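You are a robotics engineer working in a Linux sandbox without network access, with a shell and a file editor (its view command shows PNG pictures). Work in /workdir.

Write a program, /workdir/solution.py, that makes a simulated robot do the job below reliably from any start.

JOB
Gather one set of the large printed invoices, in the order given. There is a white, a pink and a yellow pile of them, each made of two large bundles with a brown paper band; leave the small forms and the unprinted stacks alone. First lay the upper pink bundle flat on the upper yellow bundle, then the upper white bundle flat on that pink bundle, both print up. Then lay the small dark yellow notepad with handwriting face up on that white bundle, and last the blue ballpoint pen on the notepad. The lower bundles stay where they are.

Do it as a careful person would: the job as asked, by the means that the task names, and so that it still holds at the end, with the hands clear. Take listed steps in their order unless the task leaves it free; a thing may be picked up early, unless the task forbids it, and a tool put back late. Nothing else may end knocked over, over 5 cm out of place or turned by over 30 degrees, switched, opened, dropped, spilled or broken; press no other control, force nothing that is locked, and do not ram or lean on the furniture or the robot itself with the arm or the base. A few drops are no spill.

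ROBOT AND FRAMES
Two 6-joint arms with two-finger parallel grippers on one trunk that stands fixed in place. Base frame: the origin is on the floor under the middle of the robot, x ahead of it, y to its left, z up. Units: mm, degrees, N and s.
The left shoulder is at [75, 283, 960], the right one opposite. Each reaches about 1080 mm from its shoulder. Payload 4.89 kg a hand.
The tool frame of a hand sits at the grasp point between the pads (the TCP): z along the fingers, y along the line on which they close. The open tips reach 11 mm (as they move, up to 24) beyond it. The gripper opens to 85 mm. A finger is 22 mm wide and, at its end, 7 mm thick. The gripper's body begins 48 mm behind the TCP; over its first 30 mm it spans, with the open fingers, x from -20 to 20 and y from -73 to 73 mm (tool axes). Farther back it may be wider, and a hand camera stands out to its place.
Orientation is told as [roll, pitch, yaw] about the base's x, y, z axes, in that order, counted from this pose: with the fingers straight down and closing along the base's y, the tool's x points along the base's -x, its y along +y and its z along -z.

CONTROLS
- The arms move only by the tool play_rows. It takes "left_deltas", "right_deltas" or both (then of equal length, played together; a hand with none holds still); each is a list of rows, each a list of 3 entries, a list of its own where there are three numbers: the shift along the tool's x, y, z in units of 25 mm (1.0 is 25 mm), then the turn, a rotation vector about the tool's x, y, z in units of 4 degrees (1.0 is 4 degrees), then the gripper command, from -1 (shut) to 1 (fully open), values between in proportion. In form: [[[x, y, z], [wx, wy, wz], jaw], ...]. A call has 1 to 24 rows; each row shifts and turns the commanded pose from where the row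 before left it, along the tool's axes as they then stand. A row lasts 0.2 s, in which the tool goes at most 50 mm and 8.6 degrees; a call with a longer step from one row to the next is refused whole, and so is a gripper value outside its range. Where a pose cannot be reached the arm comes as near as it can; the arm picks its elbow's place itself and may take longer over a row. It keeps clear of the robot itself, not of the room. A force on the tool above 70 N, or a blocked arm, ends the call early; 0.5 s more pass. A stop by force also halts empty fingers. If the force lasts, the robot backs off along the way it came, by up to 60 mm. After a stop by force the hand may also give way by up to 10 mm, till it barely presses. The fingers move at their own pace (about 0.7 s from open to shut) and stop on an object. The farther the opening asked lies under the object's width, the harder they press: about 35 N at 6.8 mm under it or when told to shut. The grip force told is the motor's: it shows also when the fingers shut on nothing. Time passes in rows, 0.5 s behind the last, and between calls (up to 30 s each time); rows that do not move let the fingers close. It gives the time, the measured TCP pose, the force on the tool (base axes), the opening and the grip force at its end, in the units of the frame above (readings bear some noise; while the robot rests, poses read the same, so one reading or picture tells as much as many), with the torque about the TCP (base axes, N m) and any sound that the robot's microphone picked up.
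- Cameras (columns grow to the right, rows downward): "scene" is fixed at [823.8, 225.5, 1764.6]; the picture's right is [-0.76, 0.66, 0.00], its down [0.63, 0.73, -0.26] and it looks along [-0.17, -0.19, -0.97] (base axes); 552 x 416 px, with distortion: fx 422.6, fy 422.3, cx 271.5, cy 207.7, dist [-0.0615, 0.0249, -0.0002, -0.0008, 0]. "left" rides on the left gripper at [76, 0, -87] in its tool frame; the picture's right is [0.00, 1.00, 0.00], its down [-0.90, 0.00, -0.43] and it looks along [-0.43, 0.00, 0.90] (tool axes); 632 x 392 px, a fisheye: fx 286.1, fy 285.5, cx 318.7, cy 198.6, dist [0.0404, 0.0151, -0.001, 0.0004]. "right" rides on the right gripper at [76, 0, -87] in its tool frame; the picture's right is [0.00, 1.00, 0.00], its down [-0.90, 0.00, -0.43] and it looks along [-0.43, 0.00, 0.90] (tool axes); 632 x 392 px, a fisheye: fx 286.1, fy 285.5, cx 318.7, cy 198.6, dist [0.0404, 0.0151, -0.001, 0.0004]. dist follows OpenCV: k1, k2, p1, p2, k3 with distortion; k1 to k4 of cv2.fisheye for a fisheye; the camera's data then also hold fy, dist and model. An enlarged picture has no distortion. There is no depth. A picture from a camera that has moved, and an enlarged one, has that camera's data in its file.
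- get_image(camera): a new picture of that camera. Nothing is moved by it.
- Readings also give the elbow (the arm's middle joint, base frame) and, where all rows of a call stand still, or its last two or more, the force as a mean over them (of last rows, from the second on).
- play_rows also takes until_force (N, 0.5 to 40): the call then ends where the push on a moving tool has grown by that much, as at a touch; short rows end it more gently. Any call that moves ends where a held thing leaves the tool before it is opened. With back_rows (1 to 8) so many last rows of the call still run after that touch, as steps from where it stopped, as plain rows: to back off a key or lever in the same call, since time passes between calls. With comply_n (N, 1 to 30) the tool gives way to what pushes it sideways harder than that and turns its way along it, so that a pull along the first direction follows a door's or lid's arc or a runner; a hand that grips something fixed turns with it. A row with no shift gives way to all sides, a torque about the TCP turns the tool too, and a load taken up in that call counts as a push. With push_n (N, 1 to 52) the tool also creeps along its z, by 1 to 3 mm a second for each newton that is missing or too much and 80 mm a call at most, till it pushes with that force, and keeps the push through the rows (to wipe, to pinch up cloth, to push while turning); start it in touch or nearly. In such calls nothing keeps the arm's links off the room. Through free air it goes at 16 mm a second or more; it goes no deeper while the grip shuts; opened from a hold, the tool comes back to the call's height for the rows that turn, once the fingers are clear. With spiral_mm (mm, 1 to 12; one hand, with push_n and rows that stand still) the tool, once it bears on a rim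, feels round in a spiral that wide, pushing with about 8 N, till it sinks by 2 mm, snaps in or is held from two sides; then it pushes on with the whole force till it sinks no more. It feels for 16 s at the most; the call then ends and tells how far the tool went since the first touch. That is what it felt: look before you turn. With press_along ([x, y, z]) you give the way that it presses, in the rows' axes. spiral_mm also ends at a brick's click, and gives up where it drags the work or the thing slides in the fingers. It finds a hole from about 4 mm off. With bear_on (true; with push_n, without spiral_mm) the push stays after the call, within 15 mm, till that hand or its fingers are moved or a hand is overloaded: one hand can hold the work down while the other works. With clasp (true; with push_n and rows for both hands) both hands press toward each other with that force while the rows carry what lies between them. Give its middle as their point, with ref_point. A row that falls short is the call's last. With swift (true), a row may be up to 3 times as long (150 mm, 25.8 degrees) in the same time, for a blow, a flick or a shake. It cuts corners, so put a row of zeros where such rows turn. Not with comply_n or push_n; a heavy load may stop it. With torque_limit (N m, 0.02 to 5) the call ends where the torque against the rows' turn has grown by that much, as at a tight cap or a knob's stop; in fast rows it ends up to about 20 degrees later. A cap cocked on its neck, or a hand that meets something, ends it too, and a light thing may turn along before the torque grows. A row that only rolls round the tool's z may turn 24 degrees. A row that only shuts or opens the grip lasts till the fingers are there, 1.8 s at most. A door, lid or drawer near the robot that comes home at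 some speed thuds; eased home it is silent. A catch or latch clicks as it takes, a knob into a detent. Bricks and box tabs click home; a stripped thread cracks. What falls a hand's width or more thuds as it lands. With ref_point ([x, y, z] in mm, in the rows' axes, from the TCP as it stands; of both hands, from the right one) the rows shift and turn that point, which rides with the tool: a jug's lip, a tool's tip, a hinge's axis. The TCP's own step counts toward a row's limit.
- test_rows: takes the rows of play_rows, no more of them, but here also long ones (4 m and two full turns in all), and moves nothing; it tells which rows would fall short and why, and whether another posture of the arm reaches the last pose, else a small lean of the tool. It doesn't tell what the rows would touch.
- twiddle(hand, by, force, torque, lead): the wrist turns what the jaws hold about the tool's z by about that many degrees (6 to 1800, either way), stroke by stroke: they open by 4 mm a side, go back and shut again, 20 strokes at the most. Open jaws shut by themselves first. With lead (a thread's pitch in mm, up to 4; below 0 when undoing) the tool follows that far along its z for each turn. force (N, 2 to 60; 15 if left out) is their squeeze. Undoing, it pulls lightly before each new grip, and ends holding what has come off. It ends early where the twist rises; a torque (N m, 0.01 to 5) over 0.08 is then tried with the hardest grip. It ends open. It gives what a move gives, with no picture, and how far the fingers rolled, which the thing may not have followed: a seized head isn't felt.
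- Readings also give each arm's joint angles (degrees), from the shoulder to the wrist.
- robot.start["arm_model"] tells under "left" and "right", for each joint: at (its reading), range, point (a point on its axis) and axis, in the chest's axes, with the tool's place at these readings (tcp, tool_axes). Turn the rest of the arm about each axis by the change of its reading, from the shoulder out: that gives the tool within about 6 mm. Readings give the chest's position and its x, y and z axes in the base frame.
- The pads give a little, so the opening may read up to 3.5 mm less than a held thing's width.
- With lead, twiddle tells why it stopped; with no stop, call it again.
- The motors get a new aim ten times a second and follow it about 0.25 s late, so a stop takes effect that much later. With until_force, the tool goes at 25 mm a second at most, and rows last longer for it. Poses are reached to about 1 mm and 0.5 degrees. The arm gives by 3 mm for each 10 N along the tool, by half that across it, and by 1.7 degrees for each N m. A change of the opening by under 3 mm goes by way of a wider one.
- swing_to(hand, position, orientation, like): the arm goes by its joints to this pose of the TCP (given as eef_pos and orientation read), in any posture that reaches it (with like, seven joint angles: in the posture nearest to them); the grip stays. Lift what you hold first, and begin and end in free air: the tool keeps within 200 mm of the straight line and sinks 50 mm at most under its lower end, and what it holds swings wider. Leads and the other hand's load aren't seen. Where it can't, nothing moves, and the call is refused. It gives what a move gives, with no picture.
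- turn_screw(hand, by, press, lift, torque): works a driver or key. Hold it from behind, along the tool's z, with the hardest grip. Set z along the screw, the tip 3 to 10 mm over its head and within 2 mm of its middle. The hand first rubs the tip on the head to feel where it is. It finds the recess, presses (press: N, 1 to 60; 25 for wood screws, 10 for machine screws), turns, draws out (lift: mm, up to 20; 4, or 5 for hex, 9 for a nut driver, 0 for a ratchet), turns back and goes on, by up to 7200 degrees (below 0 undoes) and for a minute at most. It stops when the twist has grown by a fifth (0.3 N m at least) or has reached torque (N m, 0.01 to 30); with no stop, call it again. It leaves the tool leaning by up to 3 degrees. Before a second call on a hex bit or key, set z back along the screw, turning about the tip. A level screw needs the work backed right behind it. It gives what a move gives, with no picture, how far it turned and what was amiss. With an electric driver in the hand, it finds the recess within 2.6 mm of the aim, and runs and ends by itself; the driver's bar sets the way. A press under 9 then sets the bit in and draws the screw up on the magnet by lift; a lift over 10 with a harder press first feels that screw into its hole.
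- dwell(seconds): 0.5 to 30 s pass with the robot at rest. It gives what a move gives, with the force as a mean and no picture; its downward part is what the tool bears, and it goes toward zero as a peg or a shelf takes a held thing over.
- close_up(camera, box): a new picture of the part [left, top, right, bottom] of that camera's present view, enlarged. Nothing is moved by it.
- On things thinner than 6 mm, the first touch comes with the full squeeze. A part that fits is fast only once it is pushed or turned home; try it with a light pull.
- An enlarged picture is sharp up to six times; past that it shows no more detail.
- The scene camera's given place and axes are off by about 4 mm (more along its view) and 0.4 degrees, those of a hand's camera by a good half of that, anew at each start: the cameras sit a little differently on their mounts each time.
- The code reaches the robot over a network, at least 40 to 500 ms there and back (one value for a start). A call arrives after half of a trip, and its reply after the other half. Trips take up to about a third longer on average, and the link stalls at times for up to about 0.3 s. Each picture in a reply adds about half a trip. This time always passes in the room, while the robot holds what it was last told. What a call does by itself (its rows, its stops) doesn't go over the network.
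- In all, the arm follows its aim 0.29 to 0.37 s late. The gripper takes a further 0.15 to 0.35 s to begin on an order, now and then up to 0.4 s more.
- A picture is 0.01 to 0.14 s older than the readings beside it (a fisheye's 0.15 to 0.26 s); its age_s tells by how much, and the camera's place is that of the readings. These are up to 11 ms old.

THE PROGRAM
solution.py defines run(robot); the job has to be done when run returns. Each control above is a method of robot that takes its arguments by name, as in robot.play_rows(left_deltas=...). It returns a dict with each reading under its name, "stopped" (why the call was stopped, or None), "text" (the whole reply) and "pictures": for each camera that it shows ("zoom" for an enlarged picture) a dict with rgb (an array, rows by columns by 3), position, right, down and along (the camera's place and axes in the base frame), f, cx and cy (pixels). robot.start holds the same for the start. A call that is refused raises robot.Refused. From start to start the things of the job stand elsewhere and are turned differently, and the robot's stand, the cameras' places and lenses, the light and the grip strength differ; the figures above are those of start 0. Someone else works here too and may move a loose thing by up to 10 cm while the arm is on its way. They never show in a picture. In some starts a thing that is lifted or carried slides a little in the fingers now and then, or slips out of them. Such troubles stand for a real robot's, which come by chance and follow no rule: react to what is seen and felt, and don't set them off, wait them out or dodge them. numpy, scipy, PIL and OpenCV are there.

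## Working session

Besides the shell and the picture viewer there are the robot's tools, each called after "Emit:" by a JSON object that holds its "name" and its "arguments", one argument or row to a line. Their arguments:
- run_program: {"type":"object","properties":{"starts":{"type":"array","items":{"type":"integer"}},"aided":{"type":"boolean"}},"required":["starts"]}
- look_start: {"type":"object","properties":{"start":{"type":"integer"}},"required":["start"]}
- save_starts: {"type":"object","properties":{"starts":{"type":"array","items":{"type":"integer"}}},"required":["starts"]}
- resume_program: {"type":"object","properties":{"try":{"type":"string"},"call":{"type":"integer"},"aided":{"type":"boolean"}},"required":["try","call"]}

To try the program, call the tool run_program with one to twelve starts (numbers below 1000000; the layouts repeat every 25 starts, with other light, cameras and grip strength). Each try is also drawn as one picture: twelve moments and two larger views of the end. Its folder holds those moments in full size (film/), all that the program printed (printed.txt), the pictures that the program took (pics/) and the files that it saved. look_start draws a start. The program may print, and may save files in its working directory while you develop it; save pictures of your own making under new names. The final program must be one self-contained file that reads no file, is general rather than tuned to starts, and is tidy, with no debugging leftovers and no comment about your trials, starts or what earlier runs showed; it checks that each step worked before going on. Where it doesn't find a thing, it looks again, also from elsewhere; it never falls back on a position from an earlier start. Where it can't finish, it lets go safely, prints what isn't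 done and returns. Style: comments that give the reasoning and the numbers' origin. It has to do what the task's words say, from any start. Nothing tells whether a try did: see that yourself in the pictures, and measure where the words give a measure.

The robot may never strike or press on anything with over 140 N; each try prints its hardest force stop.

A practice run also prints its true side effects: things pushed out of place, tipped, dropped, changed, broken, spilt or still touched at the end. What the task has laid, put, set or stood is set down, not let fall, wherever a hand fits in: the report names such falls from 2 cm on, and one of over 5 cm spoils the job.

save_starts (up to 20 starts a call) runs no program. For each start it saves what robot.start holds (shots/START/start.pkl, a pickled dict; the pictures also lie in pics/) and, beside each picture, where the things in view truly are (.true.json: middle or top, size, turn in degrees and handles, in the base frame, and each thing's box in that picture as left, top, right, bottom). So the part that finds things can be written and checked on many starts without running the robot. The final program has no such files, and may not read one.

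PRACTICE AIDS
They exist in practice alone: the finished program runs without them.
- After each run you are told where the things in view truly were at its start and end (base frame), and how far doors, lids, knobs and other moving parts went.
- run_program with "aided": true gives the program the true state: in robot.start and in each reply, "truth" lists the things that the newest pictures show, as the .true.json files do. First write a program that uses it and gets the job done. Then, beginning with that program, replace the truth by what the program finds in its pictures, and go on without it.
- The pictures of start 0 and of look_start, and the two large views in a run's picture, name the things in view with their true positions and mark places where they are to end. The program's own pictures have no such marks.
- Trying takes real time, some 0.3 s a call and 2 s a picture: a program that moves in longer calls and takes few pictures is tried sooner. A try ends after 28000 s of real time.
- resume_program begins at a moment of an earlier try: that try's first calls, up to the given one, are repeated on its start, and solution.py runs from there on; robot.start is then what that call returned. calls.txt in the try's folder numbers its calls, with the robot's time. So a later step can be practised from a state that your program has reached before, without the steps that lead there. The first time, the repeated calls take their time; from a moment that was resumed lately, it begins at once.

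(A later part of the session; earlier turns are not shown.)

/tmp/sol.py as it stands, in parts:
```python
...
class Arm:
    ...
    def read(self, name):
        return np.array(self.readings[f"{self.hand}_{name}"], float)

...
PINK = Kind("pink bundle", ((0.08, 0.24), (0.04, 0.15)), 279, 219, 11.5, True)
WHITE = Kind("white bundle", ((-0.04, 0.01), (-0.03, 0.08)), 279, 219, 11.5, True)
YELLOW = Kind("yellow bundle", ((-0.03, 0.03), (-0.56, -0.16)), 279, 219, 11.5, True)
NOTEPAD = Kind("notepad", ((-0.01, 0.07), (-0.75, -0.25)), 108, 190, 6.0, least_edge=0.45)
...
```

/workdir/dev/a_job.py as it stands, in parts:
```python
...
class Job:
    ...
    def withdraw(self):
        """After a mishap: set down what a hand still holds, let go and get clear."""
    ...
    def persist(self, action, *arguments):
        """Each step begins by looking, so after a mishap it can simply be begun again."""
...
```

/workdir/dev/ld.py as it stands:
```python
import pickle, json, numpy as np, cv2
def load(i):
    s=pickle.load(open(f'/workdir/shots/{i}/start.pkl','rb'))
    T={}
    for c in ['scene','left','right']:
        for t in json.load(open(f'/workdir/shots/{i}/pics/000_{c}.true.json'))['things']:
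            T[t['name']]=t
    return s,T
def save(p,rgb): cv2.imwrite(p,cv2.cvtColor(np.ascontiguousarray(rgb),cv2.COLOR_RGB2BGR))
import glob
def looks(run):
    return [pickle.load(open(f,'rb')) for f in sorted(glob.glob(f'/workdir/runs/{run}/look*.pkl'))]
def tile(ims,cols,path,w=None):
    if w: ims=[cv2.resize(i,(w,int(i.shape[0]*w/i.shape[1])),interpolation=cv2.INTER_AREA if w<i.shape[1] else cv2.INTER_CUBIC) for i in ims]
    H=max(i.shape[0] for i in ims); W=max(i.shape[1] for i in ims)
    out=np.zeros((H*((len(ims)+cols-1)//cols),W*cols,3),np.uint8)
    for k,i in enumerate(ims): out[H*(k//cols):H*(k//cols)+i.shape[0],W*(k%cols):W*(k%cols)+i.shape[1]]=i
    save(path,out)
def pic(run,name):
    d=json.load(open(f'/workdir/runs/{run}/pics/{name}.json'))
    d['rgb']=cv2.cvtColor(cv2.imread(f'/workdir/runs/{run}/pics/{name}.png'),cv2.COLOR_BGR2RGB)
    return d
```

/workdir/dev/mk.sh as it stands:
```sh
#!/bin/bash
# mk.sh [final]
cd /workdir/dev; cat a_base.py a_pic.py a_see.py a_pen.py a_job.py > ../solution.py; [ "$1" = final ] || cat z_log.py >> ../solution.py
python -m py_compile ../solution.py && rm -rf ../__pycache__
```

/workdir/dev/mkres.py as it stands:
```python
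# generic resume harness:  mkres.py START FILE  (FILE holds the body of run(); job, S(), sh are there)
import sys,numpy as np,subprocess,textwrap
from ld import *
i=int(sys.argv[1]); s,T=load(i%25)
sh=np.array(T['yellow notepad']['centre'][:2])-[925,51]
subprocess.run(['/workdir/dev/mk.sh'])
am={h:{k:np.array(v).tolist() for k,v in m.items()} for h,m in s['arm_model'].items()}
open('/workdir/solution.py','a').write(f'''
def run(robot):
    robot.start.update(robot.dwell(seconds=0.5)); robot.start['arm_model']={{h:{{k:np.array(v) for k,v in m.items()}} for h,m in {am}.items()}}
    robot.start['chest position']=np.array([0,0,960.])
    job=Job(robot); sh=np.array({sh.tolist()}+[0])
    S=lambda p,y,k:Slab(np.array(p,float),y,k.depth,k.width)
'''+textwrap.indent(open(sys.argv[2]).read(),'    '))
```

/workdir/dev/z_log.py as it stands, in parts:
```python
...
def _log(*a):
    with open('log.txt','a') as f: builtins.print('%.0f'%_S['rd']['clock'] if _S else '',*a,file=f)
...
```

Emit:
{"name": "run_program", "arguments": {
  "starts": [200,161,163,164,201,203,205,206]
}}

```text
start 200: the program ran to its end; ended at 404 s after 183 calls; force stops 0; side effects: none; picture: runs/044_start200/film.png
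truly, at the start (base frame, mm): banded pink invoice bundle 01257 middle [696.0, 13.0, 777.0], turned -89.0 degrees; banded yellow invoice bundle 01257 middle [688.0, -263.0, 777.0], turned -96.0 degrees; banded white invoice bundle 01257 middle [702.0, 241.0, 778.0], turned -90.0 degrees; yellow notepad middle [925.0, 51.0, 842.0], turned -90.0 degrees; blue ballpoint pen middle [877.0, 245.0, 766.0], turned -85.0 degrees; banded white invoice bundle 01401 middle [700.0, 240.0, 766.0], turned -90.0 degrees; banded yellow invoice bundle 01401 middle [689.0, -262.0, 766.0], turned -96.0 degrees; small clear cup middle [922.0, 262.0, 778.0], turned -90.0 degrees; face-down pink sheet 01248 middle [712.0, -524.0, 793.0], its own corners [[563.0, -618.0, 793.0], [583.0, -403.0, 793.0], [861.0, -430.0, 793.0], [840.0, -645.0, 793.0]], 100% lying open; gathered invoice stack middle [705.0, -518.0, 784.0], turned -96.0 degrees; gathered invoice stack middle [698.0, -512.0, 768.0], turned -97.0 degrees; face-down yellow sheet 01249 middle [716.0, -547.0, 794.0], its own corners [[556.0, -621.0, 794.0], [604.0, -411.0, 793.0], [876.0, -473.0, 793.0], [827.0, -684.0, 792.0]], 100% lying open; face-down pink sheet 01249 middle [703.0, -553.0, 794.0], its own corners [[543.0, -627.0, 794.0], [591.0, -417.0, 794.0], [863.0, -479.0, 794.0], [814.0, -690.0, 792.0]], 100% lying open; banded pink invoice bundle 01401 middle [698.0, 14.0, 766.0], turned -89.0 degrees; face-down white sheet 01249 middle [718.0, -580.0, 793.0], its own corners [[563.0, -665.0, 793.0], [597.0, -452.0, 793.0], [873.0, -495.0, 793.0], [839.0, -709.0, 791.0]], 100% lying open; green rag middle [1006.0, 430.0, 776.0], its own corners [[907.0, 569.0, 763.0], [915.0, 296.0, 761.0], [1113.0, 316.0, 761.0], [1106.0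, 559.0, 761.0]], 56% lying open
truly, at the end (base frame, mm): banded pink invoice bundle 01257 middle [690.0, -262.0, 788.0], turned -96.0 degrees; banded yellow invoice bundle 01257 middle [689.0, -263.0, 777.0], turned -95.0 degrees; banded white invoice bundle 01257 middle [692.0, -261.0, 800.0], turned -95.0 degrees; yellow notepad middle [696.0, -261.0, 809.0], turned -95.0 degrees; blue ballpoint pen middle [693.0, -257.0, 817.0], turned 86.0 degrees; blank white slip stack middle [672.0, -709.0, 776.0], turned -98.0 degrees; black rag middle [610.0, -828.0, 772.0], its own corners [[540.0, -875.0, 763.0], [681.0, -871.0, 764.0], [672.0, -780.0, 761.0], [537.0, -789.0, 757.0]], 66% lying open; banded white invoice bundle 01401 middle [700.0, 240.0, 766.0], turned -90.0 degrees; topmost face-down pink sheet 01250 middle [721.0, -620.0, 794.0], its own corners [[559.0, -691.0, 793.0], [612.0, -482.0, 795.0], [882.0, -549.0, 794.0], [830.0, -759.0, 790.0]], 100% lying open; face-down yellow sheet 01250 middle [720.0, -619.0, 794.0], its own corners [[559.0, -690.0, 793.0], [611.0, -481.0, 795.0], [882.0, -548.0, 794.0], [830.0, -758.0, 790.0]], 100% lying open; face-down white sheet 01250 middle [720.0, -618.0, 794.0], its own corners [[558.0, -689.0, 793.0], [611.0, -480.0, 794.0], [881.0, -547.0, 793.0], [829.0, -757.0, 789.0]], 100% lying open; face-down pink sheet 01249 middle [703.0, -553.0, 794.0], its own corners [[543.0, -627.0, 794.0], [591.0, -417.0, 794.0], [863.0, -479.0, 794.0], [814.0, -690.0, 792.0]], 100% lying open; face-down white sheet 01249 middle [718.0, -580.0, 793.0], its own corners [[563.0, -665.0, 793.0], [597.0, -452.0, 793.0], [873.0, -495.0, 793.0], [839.0, -709.0, 791.0]], 100% lying open; face-down yellow sheet 01249 middle [716.0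, -547.0, 794.0], its own corners [[556.0, -621.0, 794.0], [604.0, -411.0, 793.0], [876.0, -473.0, 793.0], [827.0, -684.0, 792.0]], 100% lying open; red rag middle [578.0, -933.0, 770.0], its own corners [[564.0, -862.0, 762.0], [569.0, -1004.0, 762.0], [598.0, -999.0, 765.0], [596.0, -867.0, 766.0]], 68% lying open; face-down pink sheet 01248 middle [712.0, -524.0, 793.0], its own corners [[563.0, -618.0, 793.0], [583.0, -403.0, 793.0], [861.0, -430.0, 793.0], [840.0, -645.0, 793.0]], 100% lying open
The set is gathered.

start 161: the program ran to its end; ended at 496 s after 207 calls; force stops 0; side effects: none; picture: runs/044_start161/film.png
truly, at the start (base frame, mm): banded pink invoice bundle 01257 middle [746.0, 13.0, 777.0], turned -89.0 degrees; banded yellow invoice bundle 01257 middle [738.0, -263.0, 777.0], turned -96.0 degrees; banded white invoice bundle 01257 middle [752.0, 241.0, 778.0], turned -90.0 degrees; yellow notepad middle [975.0, 51.0, 842.0], turned -90.0 degrees; blue ballpoint pen middle [923.0, 162.0, 766.0], turned -106.0 degrees; banded yellow invoice bundle 01401 middle [739.0, -262.0, 766.0], turned -96.0 degrees; banded white invoice bundle 01401 middle [750.0, 240.0, 766.0], turned -90.0 degrees; banded pink invoice bundle 01401 middle [748.0, 14.0, 766.0], turned -89.0 degrees
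truly, at the end (base frame, mm): banded pink invoice bundle 01257 middle [741.0, -262.0, 788.0], turned -95.0 degrees; banded yellow invoice bundle 01257 middle [739.0, -263.0, 777.0], turned -95.0 degrees; banded white invoice bundle 01257 middle [741.0, -262.0, 800.0], turned -96.0 degrees; yellow notepad middle [731.0, -261.0, 809.0], turned -95.0 degrees; blue ballpoint pen middle [732.0, -262.0, 817.0], turned -95.0 degrees; black rag middle [660.0, -828.0, 772.0], its own corners [[590.0, -875.0, 763.0], [731.0, -871.0, 764.0], [722.0, -780.0, 761.0], [587.0, -789.0, 757.0]], 66% lying open; blank white slip stack middle [722.0, -709.0, 776.0], turned -98.0 degrees; banded white invoice bundle 01401 middle [750.0, 240.0, 766.0], turned -90.0 degrees; topmost face-down pink sheet 01250 middle [771.0, -620.0, 794.0], its own corners [[609.0, -691.0, 793.0], [662.0, -482.0, 795.0], [932.0, -549.0, 794.0], [880.0, -759.0, 790.0]], 100% lying open; face-down yellow sheet 01250 middle [770.0, -619.0, 794.0], its own corners [[609.0, -690.0, 793.0], [661.0, -481.0, 795.0], [932.0, -548.0, 794.0], [880.0, -758.0, 790.0]], 100% lying open; face-down white sheet 01250 middle [770.0, -618.0, 794.0], its own corners [[608.0, -689.0, 793.0], [661.0, -480.0, 794.0], [931.0, -547.0, 793.0], [879.0, -757.0, 789.0]], 100% lying open; red rag middle [628.0, -933.0, 770.0], its own corners [[614.0, -862.0, 762.0], [619.0, -1004.0, 762.0], [648.0, -999.0, 765.0], [646.0, -867.0, 766.0]], 68% lying open; face-down pink sheet 01249 middle [753.0, -553.0, 794.0], its own corners [[593.0, -627.0, 794.0], [641.0, -417.0, 794.0], [913.0, -479.0, 794.0], [864.0, -690.0, 792.0]], 100% lying open; face-down white sheet 01249 middle [768.0, -580.0, 793.0], its own corners [[613.0, -665.0, 793.0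], [647.0, -452.0, 793.0], [923.0, -495.0, 793.0], [889.0, -709.0, 791.0]], 100% lying open
The set is gathered.

start 163: the program ran to its end; ended at 419 s after 187 calls; force stops 0; side effects: none; picture: runs/044_start163/film.png
truly, at the start (base frame, mm): banded pink invoice bundle 01257 middle [696.0, 63.0, 777.0], turned -89.0 degrees; banded yellow invoice bundle 01257 middle [688.0, -213.0, 777.0], turned -96.0 degrees; banded white invoice bundle 01257 middle [702.0, 291.0, 778.0], turned -90.0 degrees; yellow notepad middle [925.0, 101.0, 842.0], turned -90.0 degrees; blue ballpoint pen middle [873.0, 212.0, 766.0], turned -106.0 degrees; banded white invoice bundle 01401 middle [700.0, 290.0, 766.0], turned -90.0 degrees; banded yellow invoice bundle 01401 middle [689.0, -212.0, 766.0], turned -96.0 degrees; face-down pink sheet 01248 middle [712.0, -474.0, 793.0], its own corners [[563.0, -568.0, 793.0], [583.0, -353.0, 793.0], [861.0, -380.0, 793.0], [840.0, -595.0, 793.0]], 100% lying open; gathered invoice stack middle [705.0, -468.0, 784.0], turned -96.0 degrees; gathered invoice stack middle [698.0, -462.0, 768.0], turned -97.0 degrees; face-down yellow sheet 01249 middle [716.0, -497.0, 794.0], its own corners [[556.0, -571.0, 794.0], [604.0, -361.0, 793.0], [876.0, -423.0, 793.0], [827.0, -634.0, 792.0]], 100% lying open; face-down pink sheet 01249 middle [703.0, -503.0, 794.0], its own corners [[543.0, -577.0, 794.0], [591.0, -367.0, 794.0], [863.0, -429.0, 794.0], [814.0, -640.0, 792.0]], 100% lying open; banded pink invoice bundle 01401 middle [698.0, 64.0, 766.0], turned -89.0 degrees; face-down white sheet 01249 middle [718.0, -530.0, 793.0], its own corners [[563.0, -615.0, 793.0], [597.0, -402.0, 793.0], [873.0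, -445.0, 793.0], [839.0, -659.0, 791.0]], 100% lying open; small clear cup middle [922.0, 312.0, 778.0], turned -90.0 degrees; face-down white sheet 01250 middle [720.0, -568.0, 794.0], its own corners [[558.0, -639.0, 793.0], [611.0, -430.0, 794.0], [881.0, -497.0, 793.0], [829.0, -707.0, 789.0]], 100% lying open
truly, at the end (base frame, mm): banded pink invoice bundle 01257 middle [687.0, -216.0, 788.0], turned -96.0 degrees; banded yellow invoice bundle 01257 middle [689.0, -213.0, 777.0], turned -95.0 degrees; banded white invoice bundle 01257 middle [684.0, -217.0, 800.0], turned -97.0 degrees; yellow notepad middle [683.0, -217.0, 809.0], turned -97.0 degrees; blue ballpoint pen middle [679.0, -215.0, 817.0], turned -96.0 degrees; black rag middle [610.0, -778.0, 772.0], its own corners [[541.0, -825.0, 763.0], [681.0, -821.0, 764.0], [672.0, -730.0, 761.0], [537.0, -739.0, 757.0]], 66% lying open; banded white invoice bundle 01401 middle [700.0, 290.0, 766.0], turned -90.0 degrees; blank white slip stack middle [672.0, -659.0, 776.0], turned -98.0 degrees; red rag middle [578.0, -883.0, 770.0], its own corners [[564.0, -812.0, 762.0], [569.0, -954.0, 762.0], [598.0, -949.0, 765.0], [597.0, -817.0, 766.0]], 68% lying open; topmost face-down pink sheet 01250 middle [721.0, -570.0, 794.0], its own corners [[559.0, -641.0, 793.0], [612.0, -432.0, 795.0], [882.0, -499.0, 794.0], [830.0, -709.0, 790.0]], 100% lying open; face-down yellow sheet 01250 middle [720.0, -569.0, 794.0], its own corners [[559.0, -640.0, 793.0], [611.0, -431.0, 795.0], [882.0, -498.0, 794.0], [830.0, -708.0, 790.0]], 100% lying open; face-down white sheet 01250 middle [720.0, -568.0, 794.0], its own corners [[558.0, -639.0, 793.0], [611.0, -430.0, 794.0], [881.0, -497.0, 793.0], [829.0, -707.0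, 789.0]], 100% lying open; face-down white sheet 01249 middle [718.0, -530.0, 793.0], its own corners [[563.0, -615.0, 793.0], [597.0, -402.0, 793.0], [873.0, -445.0, 793.0], [839.0, -659.0, 791.0]], 100% lying open; face-down pink sheet 01249 middle [703.0, -503.0, 794.0], its own corners [[543.0, -577.0, 794.0], [591.0, -367.0, 794.0], [863.0, -429.0, 794.0], [814.0, -640.0, 792.0]], 100% lying open; paper clip middle [723.0, -790.0, 761.0], turned -150.0 degrees; flowered rag middle [652.0, -897.0, 759.0], its own corners [[613.0, -813.0, 767.0], [608.0, -946.0, 707.0], [685.0, -944.0, 698.0], [686.0, -813.0, 763.0]], 55% lying open
The set is gathered.

start 164: the program ran to its end; ended at 438 s after 191 calls; force stops 0; side effects: none; picture: runs/044_start164/film.png
truly, at the start (base frame, mm): banded pink invoice bundle 01257 middle [696.0, 13.0, 777.0], turned -89.0 degrees; banded yellow invoice bundle 01257 middle [688.0, -263.0, 777.0], turned -96.0 degrees; banded white invoice bundle 01257 middle [702.0, 241.0, 778.0], turned -90.0 degrees; yellow notepad middle [925.0, 51.0, 842.0], turned -90.0 degrees; blue ballpoint pen middle [873.0, 162.0, 766.0], turned -106.0 degrees; banded yellow invoice bundle 01401 middle [689.0, -262.0, 766.0], turned -96.0 degrees; banded white invoice bundle 01401 middle [700.0, 240.0, 766.0], turned -90.0 degrees; gathered invoice stack middle [705.0, -518.0, 784.0], turned -96.0 degrees; face-down pink sheet 01248 middle [712.0, -524.0, 793.0], its own corners [[563.0, -618.0, 793.0], [583.0, -403.0, 793.0], [861.0, -430.0, 793.0], [840.0, -645.0, 793.0]], 100% lying open; gathered invoice stack middle [698.0, -512.0, 768.0], turned -97.0 degrees; face-down yellow sheet 01249 middle [716.0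, -547.0, 794.0], its own corners [[556.0, -621.0, 794.0], [604.0, -411.0, 793.0], [876.0, -473.0, 793.0], [827.0, -684.0, 792.0]], 100% lying open; face-down pink sheet 01249 middle [703.0, -553.0, 794.0], its own corners [[543.0, -627.0, 794.0], [591.0, -417.0, 794.0], [863.0, -479.0, 794.0], [814.0, -690.0, 792.0]], 100% lying open; face-down white sheet 01249 middle [718.0, -580.0, 793.0], its own corners [[563.0, -665.0, 793.0], [597.0, -452.0, 793.0], [873.0, -495.0, 793.0], [839.0, -709.0, 791.0]], 100% lying open; banded pink invoice bundle 01401 middle [698.0, 14.0, 766.0], turned -89.0 degrees; face-down white sheet 01250 middle [720.0, -618.0, 794.0], its own corners [[558.0, -689.0, 793.0], [611.0, -480.0, 794.0], [881.0, -547.0, 793.0], [829.0, -757.0, 789.0]], 100% lying open; face-down yellow sheet 01250 middle [720.0, -619.0, 794.0], its own corners [[559.0, -690.0, 793.0], [611.0, -481.0, 795.0], [882.0, -548.0, 794.0], [830.0, -758.0, 790.0]], 100% lying open
truly, at the end (base frame, mm): banded pink invoice bundle 01257 middle [691.0, -261.0, 788.0], turned -96.0 degrees; banded yellow invoice bundle 01257 middle [689.0, -263.0, 777.0], turned -96.0 degrees; banded white invoice bundle 01257 middle [691.0, -260.0, 800.0], turned -95.0 degrees; yellow notepad middle [690.0, -260.0, 809.0], turned -95.0 degrees; blue ballpoint pen middle [685.0, -258.0, 817.0], turned -95.0 degrees; blank white slip stack middle [672.0, -709.0, 776.0], turned -98.0 degrees; black rag middle [610.0, -828.0, 772.0], its own corners [[540.0, -875.0, 763.0], [681.0, -871.0, 764.0], [672.0, -780.0, 761.0], [537.0, -789.0, 757.0]], 66% lying open; banded white invoice bundle 01401 middle [700.0, 240.0, 766.0], turned -90.0 degrees; topmost face-down pink sheet 01250 middle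 [721.0, -620.0, 794.0], its own corners [[559.0, -691.0, 793.0], [612.0, -482.0, 795.0], [882.0, -549.0, 794.0], [830.0, -759.0, 790.0]], 100% lying open; face-down yellow sheet 01250 middle [720.0, -619.0, 794.0], its own corners [[559.0, -690.0, 793.0], [611.0, -481.0, 795.0], [882.0, -548.0, 794.0], [830.0, -758.0, 790.0]], 100% lying open; face-down white sheet 01250 middle [720.0, -618.0, 794.0], its own corners [[558.0, -689.0, 793.0], [611.0, -480.0, 794.0], [881.0, -547.0, 793.0], [829.0, -757.0, 789.0]], 100% lying open; face-down pink sheet 01249 middle [703.0, -553.0, 794.0], its own corners [[543.0, -627.0, 794.0], [591.0, -417.0, 794.0], [863.0, -479.0, 794.0], [814.0, -690.0, 792.0]], 100% lying open; face-down white sheet 01249 middle [718.0, -580.0, 793.0], its own corners [[563.0, -665.0, 793.0], [597.0, -452.0, 793.0], [873.0, -495.0, 793.0], [839.0, -709.0, 791.0]], 100% lying open; face-down yellow sheet 01249 middle [716.0, -547.0, 794.0], its own corners [[556.0, -621.0, 794.0], [604.0, -411.0, 793.0], [876.0, -473.0, 793.0], [827.0, -684.0, 792.0]], 100% lying open; face-down pink sheet 01248 middle [712.0, -524.0, 793.0], its own corners [[563.0, -618.0, 793.0], [583.0, -403.0, 793.0], [861.0, -430.0, 793.0], [840.0, -645.0, 793.0]], 100% lying open; red rag middle [578.0, -933.0, 770.0], its own corners [[564.0, -862.0, 762.0], [569.0, -1004.0, 762.0], [598.0, -999.0, 765.0], [596.0, -867.0, 766.0]], 68% lying open
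The set is gathered.

start 201: the program ran to its end; ended at 490 s after 219 calls; force stops 0; side effects: none; picture: runs/044_start201/film.png
truly, at the start (base frame, mm): banded pink invoice bundle 01257 middle [696.0, 13.0, 777.0], turned -89.0 degrees; banded yellow invoice bundle 01257 middle [688.0, -263.0, 777.0], turned -96.0 degrees; banded white invoice bundle 01257 middle [702.0, 241.0, 778.0], turned -90.0 degrees; yellow notepad middle [925.0, 51.0, 842.0], turned -90.0 degrees; blue ballpoint pen middle [935.0, 219.0, 766.0], turned -2.0 degrees; banded yellow invoice bundle 01401 middle [689.0, -262.0, 766.0], turned -96.0 degrees; banded white invoice bundle 01401 middle [700.0, 240.0, 766.0], turned -90.0 degrees; banded pink invoice bundle 01401 middle [698.0, 14.0, 766.0], turned -89.0 degrees; face-down pink sheet 01248 middle [712.0, -524.0, 793.0], its own corners [[563.0, -618.0, 793.0], [583.0, -403.0, 793.0], [861.0, -430.0, 793.0], [840.0, -645.0, 793.0]], 100% lying open; gathered invoice stack middle [705.0, -518.0, 784.0], turned -96.0 degrees; gathered invoice stack middle [698.0, -512.0, 768.0], turned -97.0 degrees; face-down yellow sheet 01249 middle [716.0, -547.0, 794.0], its own corners [[556.0, -621.0, 794.0], [604.0, -411.0, 793.0], [876.0, -473.0, 793.0], [827.0, -684.0, 792.0]], 100% lying open; face-down pink sheet 01249 middle [703.0, -553.0, 794.0], its own corners [[543.0, -627.0, 794.0], [591.0, -417.0, 794.0], [863.0, -479.0, 794.0], [814.0, -690.0, 792.0]], 100% lying open; face-down white sheet 01249 middle [718.0, -580.0, 793.0], its own corners [[563.0, -665.0, 793.0], [597.0, -452.0, 793.0], [873.0, -495.0, 793.0], [839.0, -709.0, 791.0]], 100% lying open
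truly, at the end (base frame, mm): banded pink invoice bundle 01257 middle [688.0, -262.0, 788.0], turned -96.0 degrees; banded yellow invoice bundle 01257 middle [689.0, -263.0, 777.0], turned -95.0 degrees; banded white invoice bundle 01257 middle [689.0, -260.0, 800.0], turned -96.0 degrees; yellow notepad middle [680.0, -259.0, 809.0], turned -99.0 degrees; blue ballpoint pen middle [678.0, -261.0, 817.0], turned -99.0 degrees; blank white slip stack middle [672.0, -709.0, 776.0], turned -98.0 degrees; black rag middle [610.0, -828.0, 772.0], its own corners [[540.0, -875.0, 763.0], [681.0, -871.0, 764.0], [672.0, -780.0, 761.0], [537.0, -789.0, 757.0]], 66% lying open; banded white invoice bundle 01401 middle [700.0, 240.0, 766.0], turned -90.0 degrees; topmost face-down pink sheet 01250 middle [721.0, -620.0, 794.0], its own corners [[559.0, -691.0, 793.0], [612.0, -482.0, 795.0], [882.0, -549.0, 794.0], [830.0, -759.0, 790.0]], 100% lying open; face-down yellow sheet 01250 middle [720.0, -619.0, 794.0], its own corners [[559.0, -690.0, 793.0], [611.0, -481.0, 795.0], [882.0, -548.0, 794.0], [830.0, -758.0, 790.0]], 100% lying open; face-down white sheet 01250 middle [720.0, -618.0, 794.0], its own corners [[558.0, -689.0, 793.0], [611.0, -480.0, 794.0], [881.0, -547.0, 793.0], [829.0, -757.0, 789.0]], 100% lying open; face-down pink sheet 01249 middle [703.0, -553.0, 794.0], its own corners [[543.0, -627.0, 794.0], [591.0, -417.0, 794.0], [863.0, -479.0, 794.0], [814.0, -690.0, 792.0]], 100% lying open; face-down white sheet 01249 middle [718.0, -580.0, 793.0], its own corners [[563.0, -665.0, 793.0], [597.0, -452.0, 793.0], [873.0, -495.0, 793.0], [839.0, -709.0, 791.0]], 100% lying open; face-down yellow sheet 01249 middle [716.0, -547.0, 794.0], its own corners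 [[556.0, -621.0, 794.0], [604.0, -411.0, 793.0], [876.0, -473.0, 793.0], [827.0, -684.0, 792.0]], 100% lying open; red rag middle [578.0, -933.0, 770.0], its own corners [[564.0, -862.0, 762.0], [569.0, -1004.0, 762.0], [598.0, -999.0, 765.0], [596.0, -867.0, 766.0]], 68% lying open; face-down pink sheet 01248 middle [712.0, -524.0, 793.0], its own corners [[563.0, -618.0, 793.0], [583.0, -403.0, 793.0], [861.0, -430.0, 793.0], [840.0, -645.0, 793.0]], 100% lying open
The set is gathered.

start 203: the program ran to its end; ended at 460 s after 201 calls; force stops 0; side effects: none; picture: runs/044_start203/film.png
truly, at the start (base frame, mm): banded pink invoice bundle 01257 middle [696.0, 63.0, 777.0], turned -89.0 degrees; banded yellow invoice bundle 01257 middle [688.0, -213.0, 777.0], turned -96.0 degrees; banded white invoice bundle 01257 middle [702.0, 291.0, 778.0], turned -90.0 degrees; yellow notepad middle [925.0, 101.0, 842.0], turned -90.0 degrees; blue ballpoint pen middle [860.0, 227.0, 766.0], turned -90.0 degrees; banded yellow invoice bundle 01401 middle [689.0, -212.0, 766.0], turned -96.0 degrees; banded white invoice bundle 01401 middle [700.0, 290.0, 766.0], turned -90.0 degrees; gathered invoice stack middle [705.0, -468.0, 784.0], turned -96.0 degrees; face-down pink sheet 01248 middle [712.0, -474.0, 793.0], its own corners [[563.0, -568.0, 793.0], [583.0, -353.0, 793.0], [861.0, -380.0, 793.0], [840.0, -595.0, 793.0]], 100% lying open; gathered invoice stack middle [698.0, -462.0, 768.0], turned -97.0 degrees; small clear cup middle [922.0, 312.0, 778.0], turned -90.0 degrees; face-down pink sheet 01249 middle [703.0, -503.0, 794.0], its own corners [[543.0, -577.0, 794.0], [591.0, -367.0, 794.0], [863.0, -429.0, 794.0],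 [814.0, -640.0, 792.0]], 100% lying open; face-down yellow sheet 01249 middle [716.0, -497.0, 794.0], its own corners [[556.0, -571.0, 794.0], [604.0, -361.0, 793.0], [876.0, -423.0, 793.0], [827.0, -634.0, 792.0]], 100% lying open; banded pink invoice bundle 01401 middle [698.0, 64.0, 766.0], turned -89.0 degrees; face-down white sheet 01249 middle [718.0, -530.0, 793.0], its own corners [[563.0, -615.0, 793.0], [597.0, -402.0, 793.0], [873.0, -445.0, 793.0], [839.0, -659.0, 791.0]], 100% lying open
truly, at the end (base frame, mm): banded pink invoice bundle 01257 middle [687.0, -214.0, 788.0], turned -96.0 degrees; banded yellow invoice bundle 01257 middle [689.0, -213.0, 777.0], turned -95.0 degrees; banded white invoice bundle 01257 middle [685.0, -215.0, 800.0], turned -95.0 degrees; yellow notepad middle [687.0, -216.0, 809.0], turned -96.0 degrees; blue ballpoint pen middle [686.0, -217.0, 816.0], turned -96.0 degrees; black rag middle [610.0, -778.0, 772.0], its own corners [[541.0, -825.0, 763.0], [681.0, -821.0, 764.0], [672.0, -730.0, 761.0], [537.0, -739.0, 757.0]], 66% lying open; banded white invoice bundle 01401 middle [700.0, 290.0, 766.0], turned -90.0 degrees; blank white slip stack middle [672.0, -659.0, 776.0], turned -98.0 degrees; red rag middle [578.0, -883.0, 770.0], its own corners [[564.0, -812.0, 762.0], [569.0, -954.0, 762.0], [598.0, -949.0, 765.0], [597.0, -817.0, 766.0]], 68% lying open; topmost face-down pink sheet 01250 middle [721.0, -570.0, 794.0], its own corners [[559.0, -641.0, 793.0], [612.0, -432.0, 795.0], [882.0, -499.0, 794.0], [830.0, -709.0, 790.0]], 100% lying open; face-down yellow sheet 01250 middle [720.0, -569.0, 794.0], its own corners [[559.0, -640.0, 793.0], [611.0, -431.0, 795.0], [882.0, -498.0, 794.0], [830.0, -708.0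, 790.0]], 100% lying open; face-down white sheet 01250 middle [720.0, -568.0, 794.0], its own corners [[558.0, -639.0, 793.0], [611.0, -430.0, 794.0], [881.0, -497.0, 793.0], [829.0, -707.0, 789.0]], 100% lying open; face-down white sheet 01249 middle [718.0, -530.0, 793.0], its own corners [[563.0, -615.0, 793.0], [597.0, -402.0, 793.0], [873.0, -445.0, 793.0], [839.0, -659.0, 791.0]], 100% lying open; face-down pink sheet 01249 middle [703.0, -503.0, 794.0], its own corners [[543.0, -577.0, 794.0], [591.0, -367.0, 794.0], [863.0, -429.0, 794.0], [814.0, -640.0, 792.0]], 100% lying open; paper clip middle [723.0, -790.0, 761.0], turned -150.0 degrees; flowered rag middle [652.0, -897.0, 759.0], its own corners [[613.0, -813.0, 767.0], [608.0, -946.0, 707.0], [685.0, -944.0, 698.0], [686.0, -813.0, 763.0]], 55% lying open
The set is gathered.

start 205: the program ran to its end; ended at 468 s after 197 calls; force stops 0; side effects: none; picture: runs/044_start205/film.png
truly, at the start (base frame, mm): banded pink invoice bundle 01257 middle [696.0, 13.0, 777.0], turned -89.0 degrees; banded yellow invoice bundle 01257 middle [688.0, -263.0, 777.0], turned -96.0 degrees; banded white invoice bundle 01257 middle [702.0, 241.0, 778.0], turned -90.0 degrees; yellow notepad middle [925.0, 51.0, 842.0], turned -90.0 degrees; blue ballpoint pen middle [943.0, 213.0, 766.0], turned -3.0 degrees; banded yellow invoice bundle 01401 middle [689.0, -262.0, 766.0], turned -96.0 degrees; banded white invoice bundle 01401 middle [700.0, 240.0, 766.0], turned -90.0 degrees; banded pink invoice bundle 01401 middle [698.0, 14.0, 766.0], turned -89.0 degrees; gathered invoice stack middle [705.0, -518.0, 784.0], turned -96.0 degrees; face-down pink sheet 01248 middle [712.0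, -524.0, 793.0], its own corners [[563.0, -618.0, 793.0], [583.0, -403.0, 793.0], [861.0, -430.0, 793.0], [840.0, -645.0, 793.0]], 100% lying open; gathered invoice stack middle [698.0, -512.0, 768.0], turned -97.0 degrees; face-down yellow sheet 01249 middle [716.0, -547.0, 794.0], its own corners [[556.0, -621.0, 794.0], [604.0, -411.0, 793.0], [876.0, -473.0, 793.0], [827.0, -684.0, 792.0]], 100% lying open; face-down pink sheet 01249 middle [703.0, -553.0, 794.0], its own corners [[543.0, -627.0, 794.0], [591.0, -417.0, 794.0], [863.0, -479.0, 794.0], [814.0, -690.0, 792.0]], 100% lying open; face-down white sheet 01249 middle [718.0, -580.0, 793.0], its own corners [[563.0, -665.0, 793.0], [597.0, -452.0, 793.0], [873.0, -495.0, 793.0], [839.0, -709.0, 791.0]], 100% lying open
truly, at the end (base frame, mm): banded pink invoice bundle 01257 middle [687.0, -264.0, 788.0], turned -96.0 degrees; banded yellow invoice bundle 01257 middle [689.0, -263.0, 777.0], turned -95.0 degrees; banded white invoice bundle 01257 middle [684.0, -264.0, 800.0], turned -95.0 degrees; yellow notepad middle [672.0, -265.0, 809.0], turned -96.0 degrees; blue ballpoint pen middle [674.0, -265.0, 817.0], turned -95.0 degrees; blank white slip stack middle [672.0, -709.0, 776.0], turned -98.0 degrees; black rag middle [610.0, -828.0, 772.0], its own corners [[540.0, -875.0, 763.0], [681.0, -871.0, 764.0], [672.0, -780.0, 761.0], [537.0, -789.0, 757.0]], 66% lying open; banded white invoice bundle 01401 middle [700.0, 240.0, 766.0], turned -90.0 degrees; topmost face-down pink sheet 01250 middle [721.0, -620.0, 794.0], its own corners [[559.0, -691.0, 793.0], [612.0, -482.0, 795.0], [882.0, -549.0, 794.0], [830.0, -759.0, 790.0]], 100% lying open; face-down yellow sheet 01250 middle [720.0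, -619.0, 794.0], its own corners [[559.0, -690.0, 793.0], [611.0, -481.0, 795.0], [882.0, -548.0, 794.0], [830.0, -758.0, 790.0]], 100% lying open; face-down white sheet 01250 middle [720.0, -618.0, 794.0], its own corners [[558.0, -689.0, 793.0], [611.0, -480.0, 794.0], [881.0, -547.0, 793.0], [829.0, -757.0, 789.0]], 100% lying open; face-down pink sheet 01249 middle [703.0, -553.0, 794.0], its own corners [[543.0, -627.0, 794.0], [591.0, -417.0, 794.0], [863.0, -479.0, 794.0], [814.0, -690.0, 792.0]], 100% lying open; face-down white sheet 01249 middle [718.0, -580.0, 793.0], its own corners [[563.0, -665.0, 793.0], [597.0, -452.0, 793.0], [873.0, -495.0, 793.0], [839.0, -709.0, 791.0]], 100% lying open; face-down yellow sheet 01249 middle [716.0, -547.0, 794.0], its own corners [[556.0, -621.0, 794.0], [604.0, -411.0, 793.0], [876.0, -473.0, 793.0], [827.0, -684.0, 792.0]], 100% lying open; red rag middle [578.0, -933.0, 770.0], its own corners [[564.0, -862.0, 762.0], [569.0, -1004.0, 762.0], [598.0, -999.0, 765.0], [596.0, -867.0, 766.0]], 68% lying open; face-down pink sheet 01248 middle [712.0, -524.0, 793.0], its own corners [[563.0, -618.0, 793.0], [583.0, -403.0, 793.0], [861.0, -430.0, 793.0], [840.0, -645.0, 793.0]], 100% lying open
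The set is gathered.

start 206: the program ran to its end; ended at 433 s after 191 calls; force stops 0; side effects: none; picture: runs/044_start206/film.png
truly, at the start (base frame, mm): banded pink invoice bundle 01257 middle [646.0, 63.0, 777.0], turned -89.0 degrees; banded yellow invoice bundle 01257 middle [638.0, -213.0, 777.0], turned -96.0 degrees; banded white invoice bundle 01257 middle [652.0, 291.0, 778.0], turned -90.0 degrees; yellow notepad middle [875.0, 101.0, 842.0], turned -90.0 degrees; blue ballpoint pen middle [823.0, 212.0, 766.0], turned -106.0 degrees; banded yellow invoice bundle 01401 middle [639.0, -212.0, 766.0], turned -96.0 degrees; banded white invoice bundle 01401 middle [650.0, 290.0, 766.0], turned -90.0 degrees; banded pink invoice bundle 01401 middle [648.0, 64.0, 766.0], turned -89.0 degrees; face-down pink sheet 01248 middle [662.0, -474.0, 793.0], its own corners [[513.0, -568.0, 793.0], [533.0, -353.0, 793.0], [811.0, -380.0, 793.0], [790.0, -595.0, 793.0]], 100% lying open; gathered invoice stack middle [655.0, -468.0, 784.0], turned -96.0 degrees; gathered invoice stack middle [648.0, -462.0, 768.0], turned -97.0 degrees; grey card box lid middle [948.0, -44.0, 809.0], turned -91.0 degrees; face-down yellow sheet 01249 middle [666.0, -497.0, 794.0], its own corners [[506.0, -571.0, 794.0], [554.0, -361.0, 793.0], [826.0, -423.0, 793.0], [777.0, -634.0, 792.0]], 100% lying open; face-down pink sheet 01249 middle [653.0, -503.0, 794.0], its own corners [[493.0, -577.0, 794.0], [541.0, -367.0, 794.0], [813.0, -429.0, 794.0], [764.0, -640.0, 792.0]], 100% lying open; grey card box middle [948.0, -44.0, 786.0], turned -91.0 degrees; blank yellow paper stack middle [952.0, 50.0, 836.0], turned -88.0 degrees
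truly, at the end (base frame, mm): banded pink invoice bundle 01257 middle [639.0, -214.0, 788.0], turned -95.0 degrees; banded yellow invoice bundle 01257 middle [639.0, -213.0, 777.0], turned -95.0 degrees; banded white invoice bundle 01257 middle [637.0, -214.0, 800.0], turned -96.0 degrees; yellow notepad middle [641.0, -216.0, 809.0], turned -96.0 degrees; blue ballpoint pen middle [635.0, -214.0, 817.0], turned -95.0 degrees; black rag middle [560.0, -778.0, 772.0], its own corners [[491.0, -825.0, 763.0], [631.0, -821.0, 764.0], [622.0, -730.0, 761.0], [487.0, -739.0, 757.0]], 66% lying open; banded white invoice bundle 01401 middle [650.0, 290.0, 766.0], turned -90.0 degrees; blank white slip stack middle [622.0, -659.0, 776.0], turned -98.0 degrees; topmost face-down pink sheet 01250 middle [671.0, -570.0, 794.0], its own corners [[509.0, -641.0, 793.0], [562.0, -432.0, 795.0], [832.0, -499.0, 794.0], [780.0, -709.0, 790.0]], 100% lying open; face-down yellow sheet 01250 middle [670.0, -569.0, 794.0], its own corners [[509.0, -640.0, 793.0], [561.0, -431.0, 795.0], [832.0, -498.0, 794.0], [780.0, -708.0, 790.0]], 100% lying open; face-down white sheet 01250 middle [670.0, -568.0, 794.0], its own corners [[508.0, -639.0, 793.0], [561.0, -430.0, 794.0], [831.0, -497.0, 793.0], [779.0, -707.0, 789.0]], 100% lying open; red rag middle [528.0, -883.0, 770.0], its own corners [[514.0, -812.0, 762.0], [519.0, -954.0, 762.0], [548.0, -949.0, 765.0], [547.0, -817.0, 766.0]], 68% lying open; face-down white sheet 01249 middle [668.0, -530.0, 793.0], its own corners [[513.0, -615.0, 793.0], [547.0, -402.0, 793.0], [823.0, -445.0, 793.0], [789.0, -659.0, 791.0]], 100% lying open; face-down pink sheet 01249 middle [653.0, -503.0, 794.0], its own corners [[493.0, -577.0, 794.0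], [541.0, -367.0, 794.0], [813.0, -429.0, 794.0], [764.0, -640.0, 792.0]], 100% lying open; paper clip middle [673.0, -790.0, 761.0], turned -150.0 degrees; face-down yellow sheet 01249 middle [666.0, -497.0, 794.0], its own corners [[506.0, -571.0, 794.0], [554.0, -361.0, 793.0], [826.0, -423.0, 793.0], [777.0, -634.0, 792.0]], 100% lying open
The set is gathered.
```

```bash
cd /workdir && for r in runs/044_*; do echo "== $r moved:$(grep -c 'has_moved True' $r/log.txt) none:$(grep 'spot' $r/log.txt | grep -c 'None')"; grep 'support_of (notepad' $r/log.txt | cut -c1-100;  awk '/inspect_pen/{f=1} f' $r/log.txt | grep 'inspect_pen\|tow\|nudge\|plan_pen\|!!\|STOPPED' | sed 's/(S([^)]*))//' | cut -c1-120; done
```

```text
== runs/044_start161 moved:0 none:0
222 support_of (notepad, S([974.6  47.8 846. ] -0.6)) -> (S([1051.1   -3.2  840. ] 0.6), ) 
239 support_of (notepad, S([953.5  45.1 845.1] 0.3)) -> (S([1052.1   -3.5  839.1] 0.6), ) 
348 inspect_pen  -> S([923.1 162.2 765.8] 74.3) h888 
348 tow () -> (G(c0.31 gap18 [932.8 205.4 787.8] al40 tilt-10 lean-6), [ 5.4 19.3  0. ], 6.0) 
394 inspect_pen  -> S([929.4 181.5 765.8] 74.0) h888 
394 tow () -> (G(c0.42 gap14 [932.1 199.7 788.6] al8 tilt-25 lean-6), [ 1.4 41.2  0. ], 6.0) 
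440 inspect_pen  -> S([932.  222.9 765.8] 73.7) h888 
440 plan_pen G(c0.27 gap16 [931.5 229.6 788.2] al0 tilt-15 lean-6) ([ 737.1 -258.8  850. ], z[0.18, -0.27, -0.94])
== runs/044_start163 moved:0 none:0
210 support_of (notepad, S([924.2 101.4 840. ] 0.3)) -> (S([1001.3   49.6  834. ] 1.5), ) 
227 support_of (notepad, S([902.6  97.2 844.8] 1.5)) -> (S([995.8  54.6 838.8] 2.1), ) 
322 inspect_pen  -> S([871.5 212.  765.8] 74.0) h888 
322 tow () -> (G(c0.42 gap11 [880.4 251.4 788.5] al32 tilt-20 lean-6), [-4.1 22.   0. ], 6.0) 
366 inspect_pen  -> S([865.1 234.8 765.8] 73.0) h888 
366 plan_pen G(c0.87 gap8 [871.  254.1 786.7] al16 tilt-10 lean0) ([ 681.8 -196.5  847.6], z[-0.02, -0.17, -0.98])
== runs/044_start164 moved:0 none:0
217 support_of (notepad, S([918.9  51.2 844. ] 0.3)) -> (S([996.    0.9 838. ] 1.5), ) 
233 support_of (notepad, S([900.6  47.5 845.2] 1.2)) -> (S([995.4   1.2 839.2] 1.2), ) 
339 inspect_pen  -> S([871.9 163.5 765.9] 74.0) h888 
339 tow () -> (G(c0.52 gap16 [877.8 201.7 789.1] al32 tilt-15 lean-12), [ 1.4 41.2  0. ], 6.0) 
385 inspect_pen  -> S([871.2 204.2 765.9] 73.0) h888 
385 plan_pen G(c0.19 gap15 [877.1 223.5 786.7] al16 tilt-10 lean0) ([ 686.8 -238.1  847.8], z[-0.01, -0.17, -0.98])
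== runs/044_start200 moved:1 none:1
216 support_of (notepad, S([921.5  50.  847. ] 0.0)) -> (S([1000.    -0.4  841. ] 0.9), ) 
233 support_of (notepad, S([956.9  -3.6 847. ] -1.8)) -> (S([998.4  -1.1 841. ] 1.8), ) 
250 support_of (notepad, S([906.3  -4.9 845.2] 2.1)) -> (S([1002.2   -0.1  839.2] 1.5), ) 
353 inspect_pen  -> S([876.8 245.6 765.7] 94.0) h888 
353 plan_pen G(c0.58 gap9 [878.2 225.4 786.6] al16 tilt-10 lean0) ([ 695.5 -240.5  847.8], z[-0.01, -0.17, -0.98])
== runs/044_start201 moved:0 none:0
223 support_of (notepad, S([918.5  45.7 847. ] 0.0)) -> (S([997.   -6.1 841. ] 0.9), ) 
240 support_of (notepad, S([901.8  42.6 845.1] 1.2)) -> (S([998.3  -5.4 839.1] 1.2), ) 
390 inspect_pen  -> S([935.9 217.1 765.7] -182.0) h888 
390 tow () -> (G(c0.57 gap11 [881.9 216.6 788. ] al-40 tilt35 lean6), [-279.8    9.8    0. ], 17.7) 
442 inspect_pen  -> S([654.  224.7 777.4] 178.0) h861 
442 plan_pen G(c0.01 gap26 [654.  224.7 796.7] al0 tilt0 lean0) ([ 681.4 -262.9  847.8], z[0.21, -0.03, -0.98])
== runs/044_start203 moved:0 none:0
209 support_of (notepad, S([921.8 102.5 848. ] 0.0)) -> (S([1000.    51.6  842. ] 0.9), ) 
226 support_of (notepad, S([905.8  99.3 845. ] 1.5)) -> (S([1001.5   50.7  839. ] 0.9), ) 
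320 inspect_pen  -> S([858.7 227.9 765.8] 90.0) h888 
320 tow () -> (G(c2.83 gap-5 [856.6 259.9 786.2] al-32 tilt0 lean6), [20. 60.  0.], 6.0) 
320 nudge () -> ([859.9 241.4 799.2], z[-0.17, -0.49, -0.85], [20. -0.  0.]) 
360 inspect_pen  -> S([866.5 228.1 765.8] 90.0) h888 
360 tow () -> (G(c0.53 gap7 [866.5 248.3 786.6] al16 tilt-10 lean0), [10. 20.  0.], 6.0) 
406 inspect_pen  -> S([875.3 248.3 765.8] 91.0) h888 
406 plan_pen G(c0.36 gap13 [875.2 250.4 785.9] al0 tilt-5 lean0) ([ 685.1 -213.3  846.8], z[-0.01, -0.09, -1.0])
== runs/044_start205 moved:1 none:0
228 support_of (notepad, S([924.8  48.6 845. ] 0.0)) -> (S([1001.6   -3.8  839. ] 1.5), ) 
246 support_of (notepad, S([957.5   3.4 845. ] -0.6)) -> (S([1000.6   -3.5  839. ] 1.8), ) 
265 support_of (notepad, S([904.7   2.1 845.1] 2.4)) -> (S([999.7  -2.6 839.1] 1.8), ) 
365 inspect_pen  -> S([943.2 211.4 765.9] 177.0) h888 
365 tow () -> (G(c0.62 gap12 [889.5 216.6 788.2] al-40 tilt35 lean-6), [-199.7   10.5    0. ], 17.7) 
416 inspect_pen  -> S([742.7 220.8 777.6] -182.0) h861 
416 plan_pen G(c0.00 gap58 [742.7 220.8 796.9] al0 tilt0 lean0) ([ 676.7 -267.3  847.8], z[0.21, -0.02, -0.98])
== runs/044_start206 moved:0 none:0
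219 support_of (notepad, S([869.8  97.9 846. ] 0.0)) -> (S([947.6  46.5 840. ] 0.9), ) 
235 support_of (notepad, S([852.2  95.6 845.1] 1.2)) -> (S([947.   46.3 839.1] 1.2), ) 
331 inspect_pen  -> S([821.2 210.8 765.7] 74.0) h888 
331 tow () -> (G(c0.23 gap20 [833.4 253.3 786.5] al40 tilt-10 lean0), [ 5.5 19.2  0. ], 6.0) 
376 inspect_pen  -> S([825.1 229.4 765.7] 74.0) h888 
376 plan_pen G(c0.42 gap11 [829.6 245.  787.3] al8 tilt-20 lean0) ([ 635.5 -201.8  848.2], z[-0.03, -0.34, -0.94])
```

```bash
cd /workdir && sed -n 128,138p runs/043_start200/calls.txt | cut -c1-120; grep -n 'slide_home\|support_of (.*bundle' runs/043_start200/log.txt | cut -c1-200; cat > /tmp/body8.py <<'E'
job.guide,job.carrier=job.arms[::-1]; job.carrier.is_level=True; job.guide.opening=50.0
job.piles={PINK:S([696,13,783],1,PINK),YELLOW:S([688,-263,783],-6,PINK),WHITE:S([702,241,783],0,PINK)}
job.left_behind=[S(np.array([697,14,772])+sh,1,PINK),S(np.array([700,240,772.5])+sh,0,PINK)]
job.places[WHITE]=S([690,-260,805.6],-6,WHITE)
job.supports=job.left_behind+[job.piles[YELLOW],job.places[WHITE]]
job.places[NOTEPAD]=S([930,-39,882],2,NOTEPAD)
job.persist(job.lay_flat,NOTEPAD,WHITE); job.withdraw()
E
cd dev && python mkres.py 200 /tmp/body8.py
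```

```text
128 271.4 s get_image
129 277.0 s play_rows
130 278.1 s play_rows
131 281.2 s play_rows
132 282.8 s play_rows
133 284.3 s play_rows
134 286.2 s play_rows
135 289.7 s play_rows
136 293.0 s play_rows
137 293.1 s get_image
138 297.9 s play_rows
21:39 support_of (pink bundle, S([695.9  12.6 785. ] 1.5)) -> (S([695.4  13.1 785. ] 1.5), ) 
28:56 support_of (pink bundle, S([618.9  11.3 783.6] 1.8)) -> (S([695.4  13.1 785. ] 1.5), ) 
51:117 slide_home (pink bundle, S([ 620.6 -256.1  796. ] -5.7), S([ 687.1 -262.8  785. ] -5.4)) -> None 
54:122 support_of (white bundle, S([701.  239.3 785. ] 0.3)) -> (S([701.  239.3 785. ] 0.3), ) 
61:140 support_of (white bundle, S([625.5 238.7 784.2] 0.6)) -> (S([701.  239.3 785. ] 0.3), ) 
80:203 slide_home (white bundle, S([ 620.4 -252.8  807.2] -5.4), S([ 688.2 -261.6  794.3] -5.4)) -> None 
```

```bash
cd /workdir && python - <<'E'
s=open('/tmp/body8.py').read()
s=s.replace("job.persist(","""sp=job.spot; left=[2]
def bad(p,k,c,r):
    f=sp(p,k,c,r)
    if left[0]>0 and job.guide.opening==85: left[0]-=1; f=S([931,-35,882],2,NOTEPAD); _log('FORCED wrong fit')
    return f
job.spot=bad
_f0=job.guide.feel
def fl(*a,**k): left[0]=0; return _f0(*a,**k)
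job.guide.feel=fl
job.persist(""",1)
open('/tmp/body8.py','w').write(s)
E
cd dev && python mkres.py 200 /tmp/body8.py
```

```text
(no output)
```

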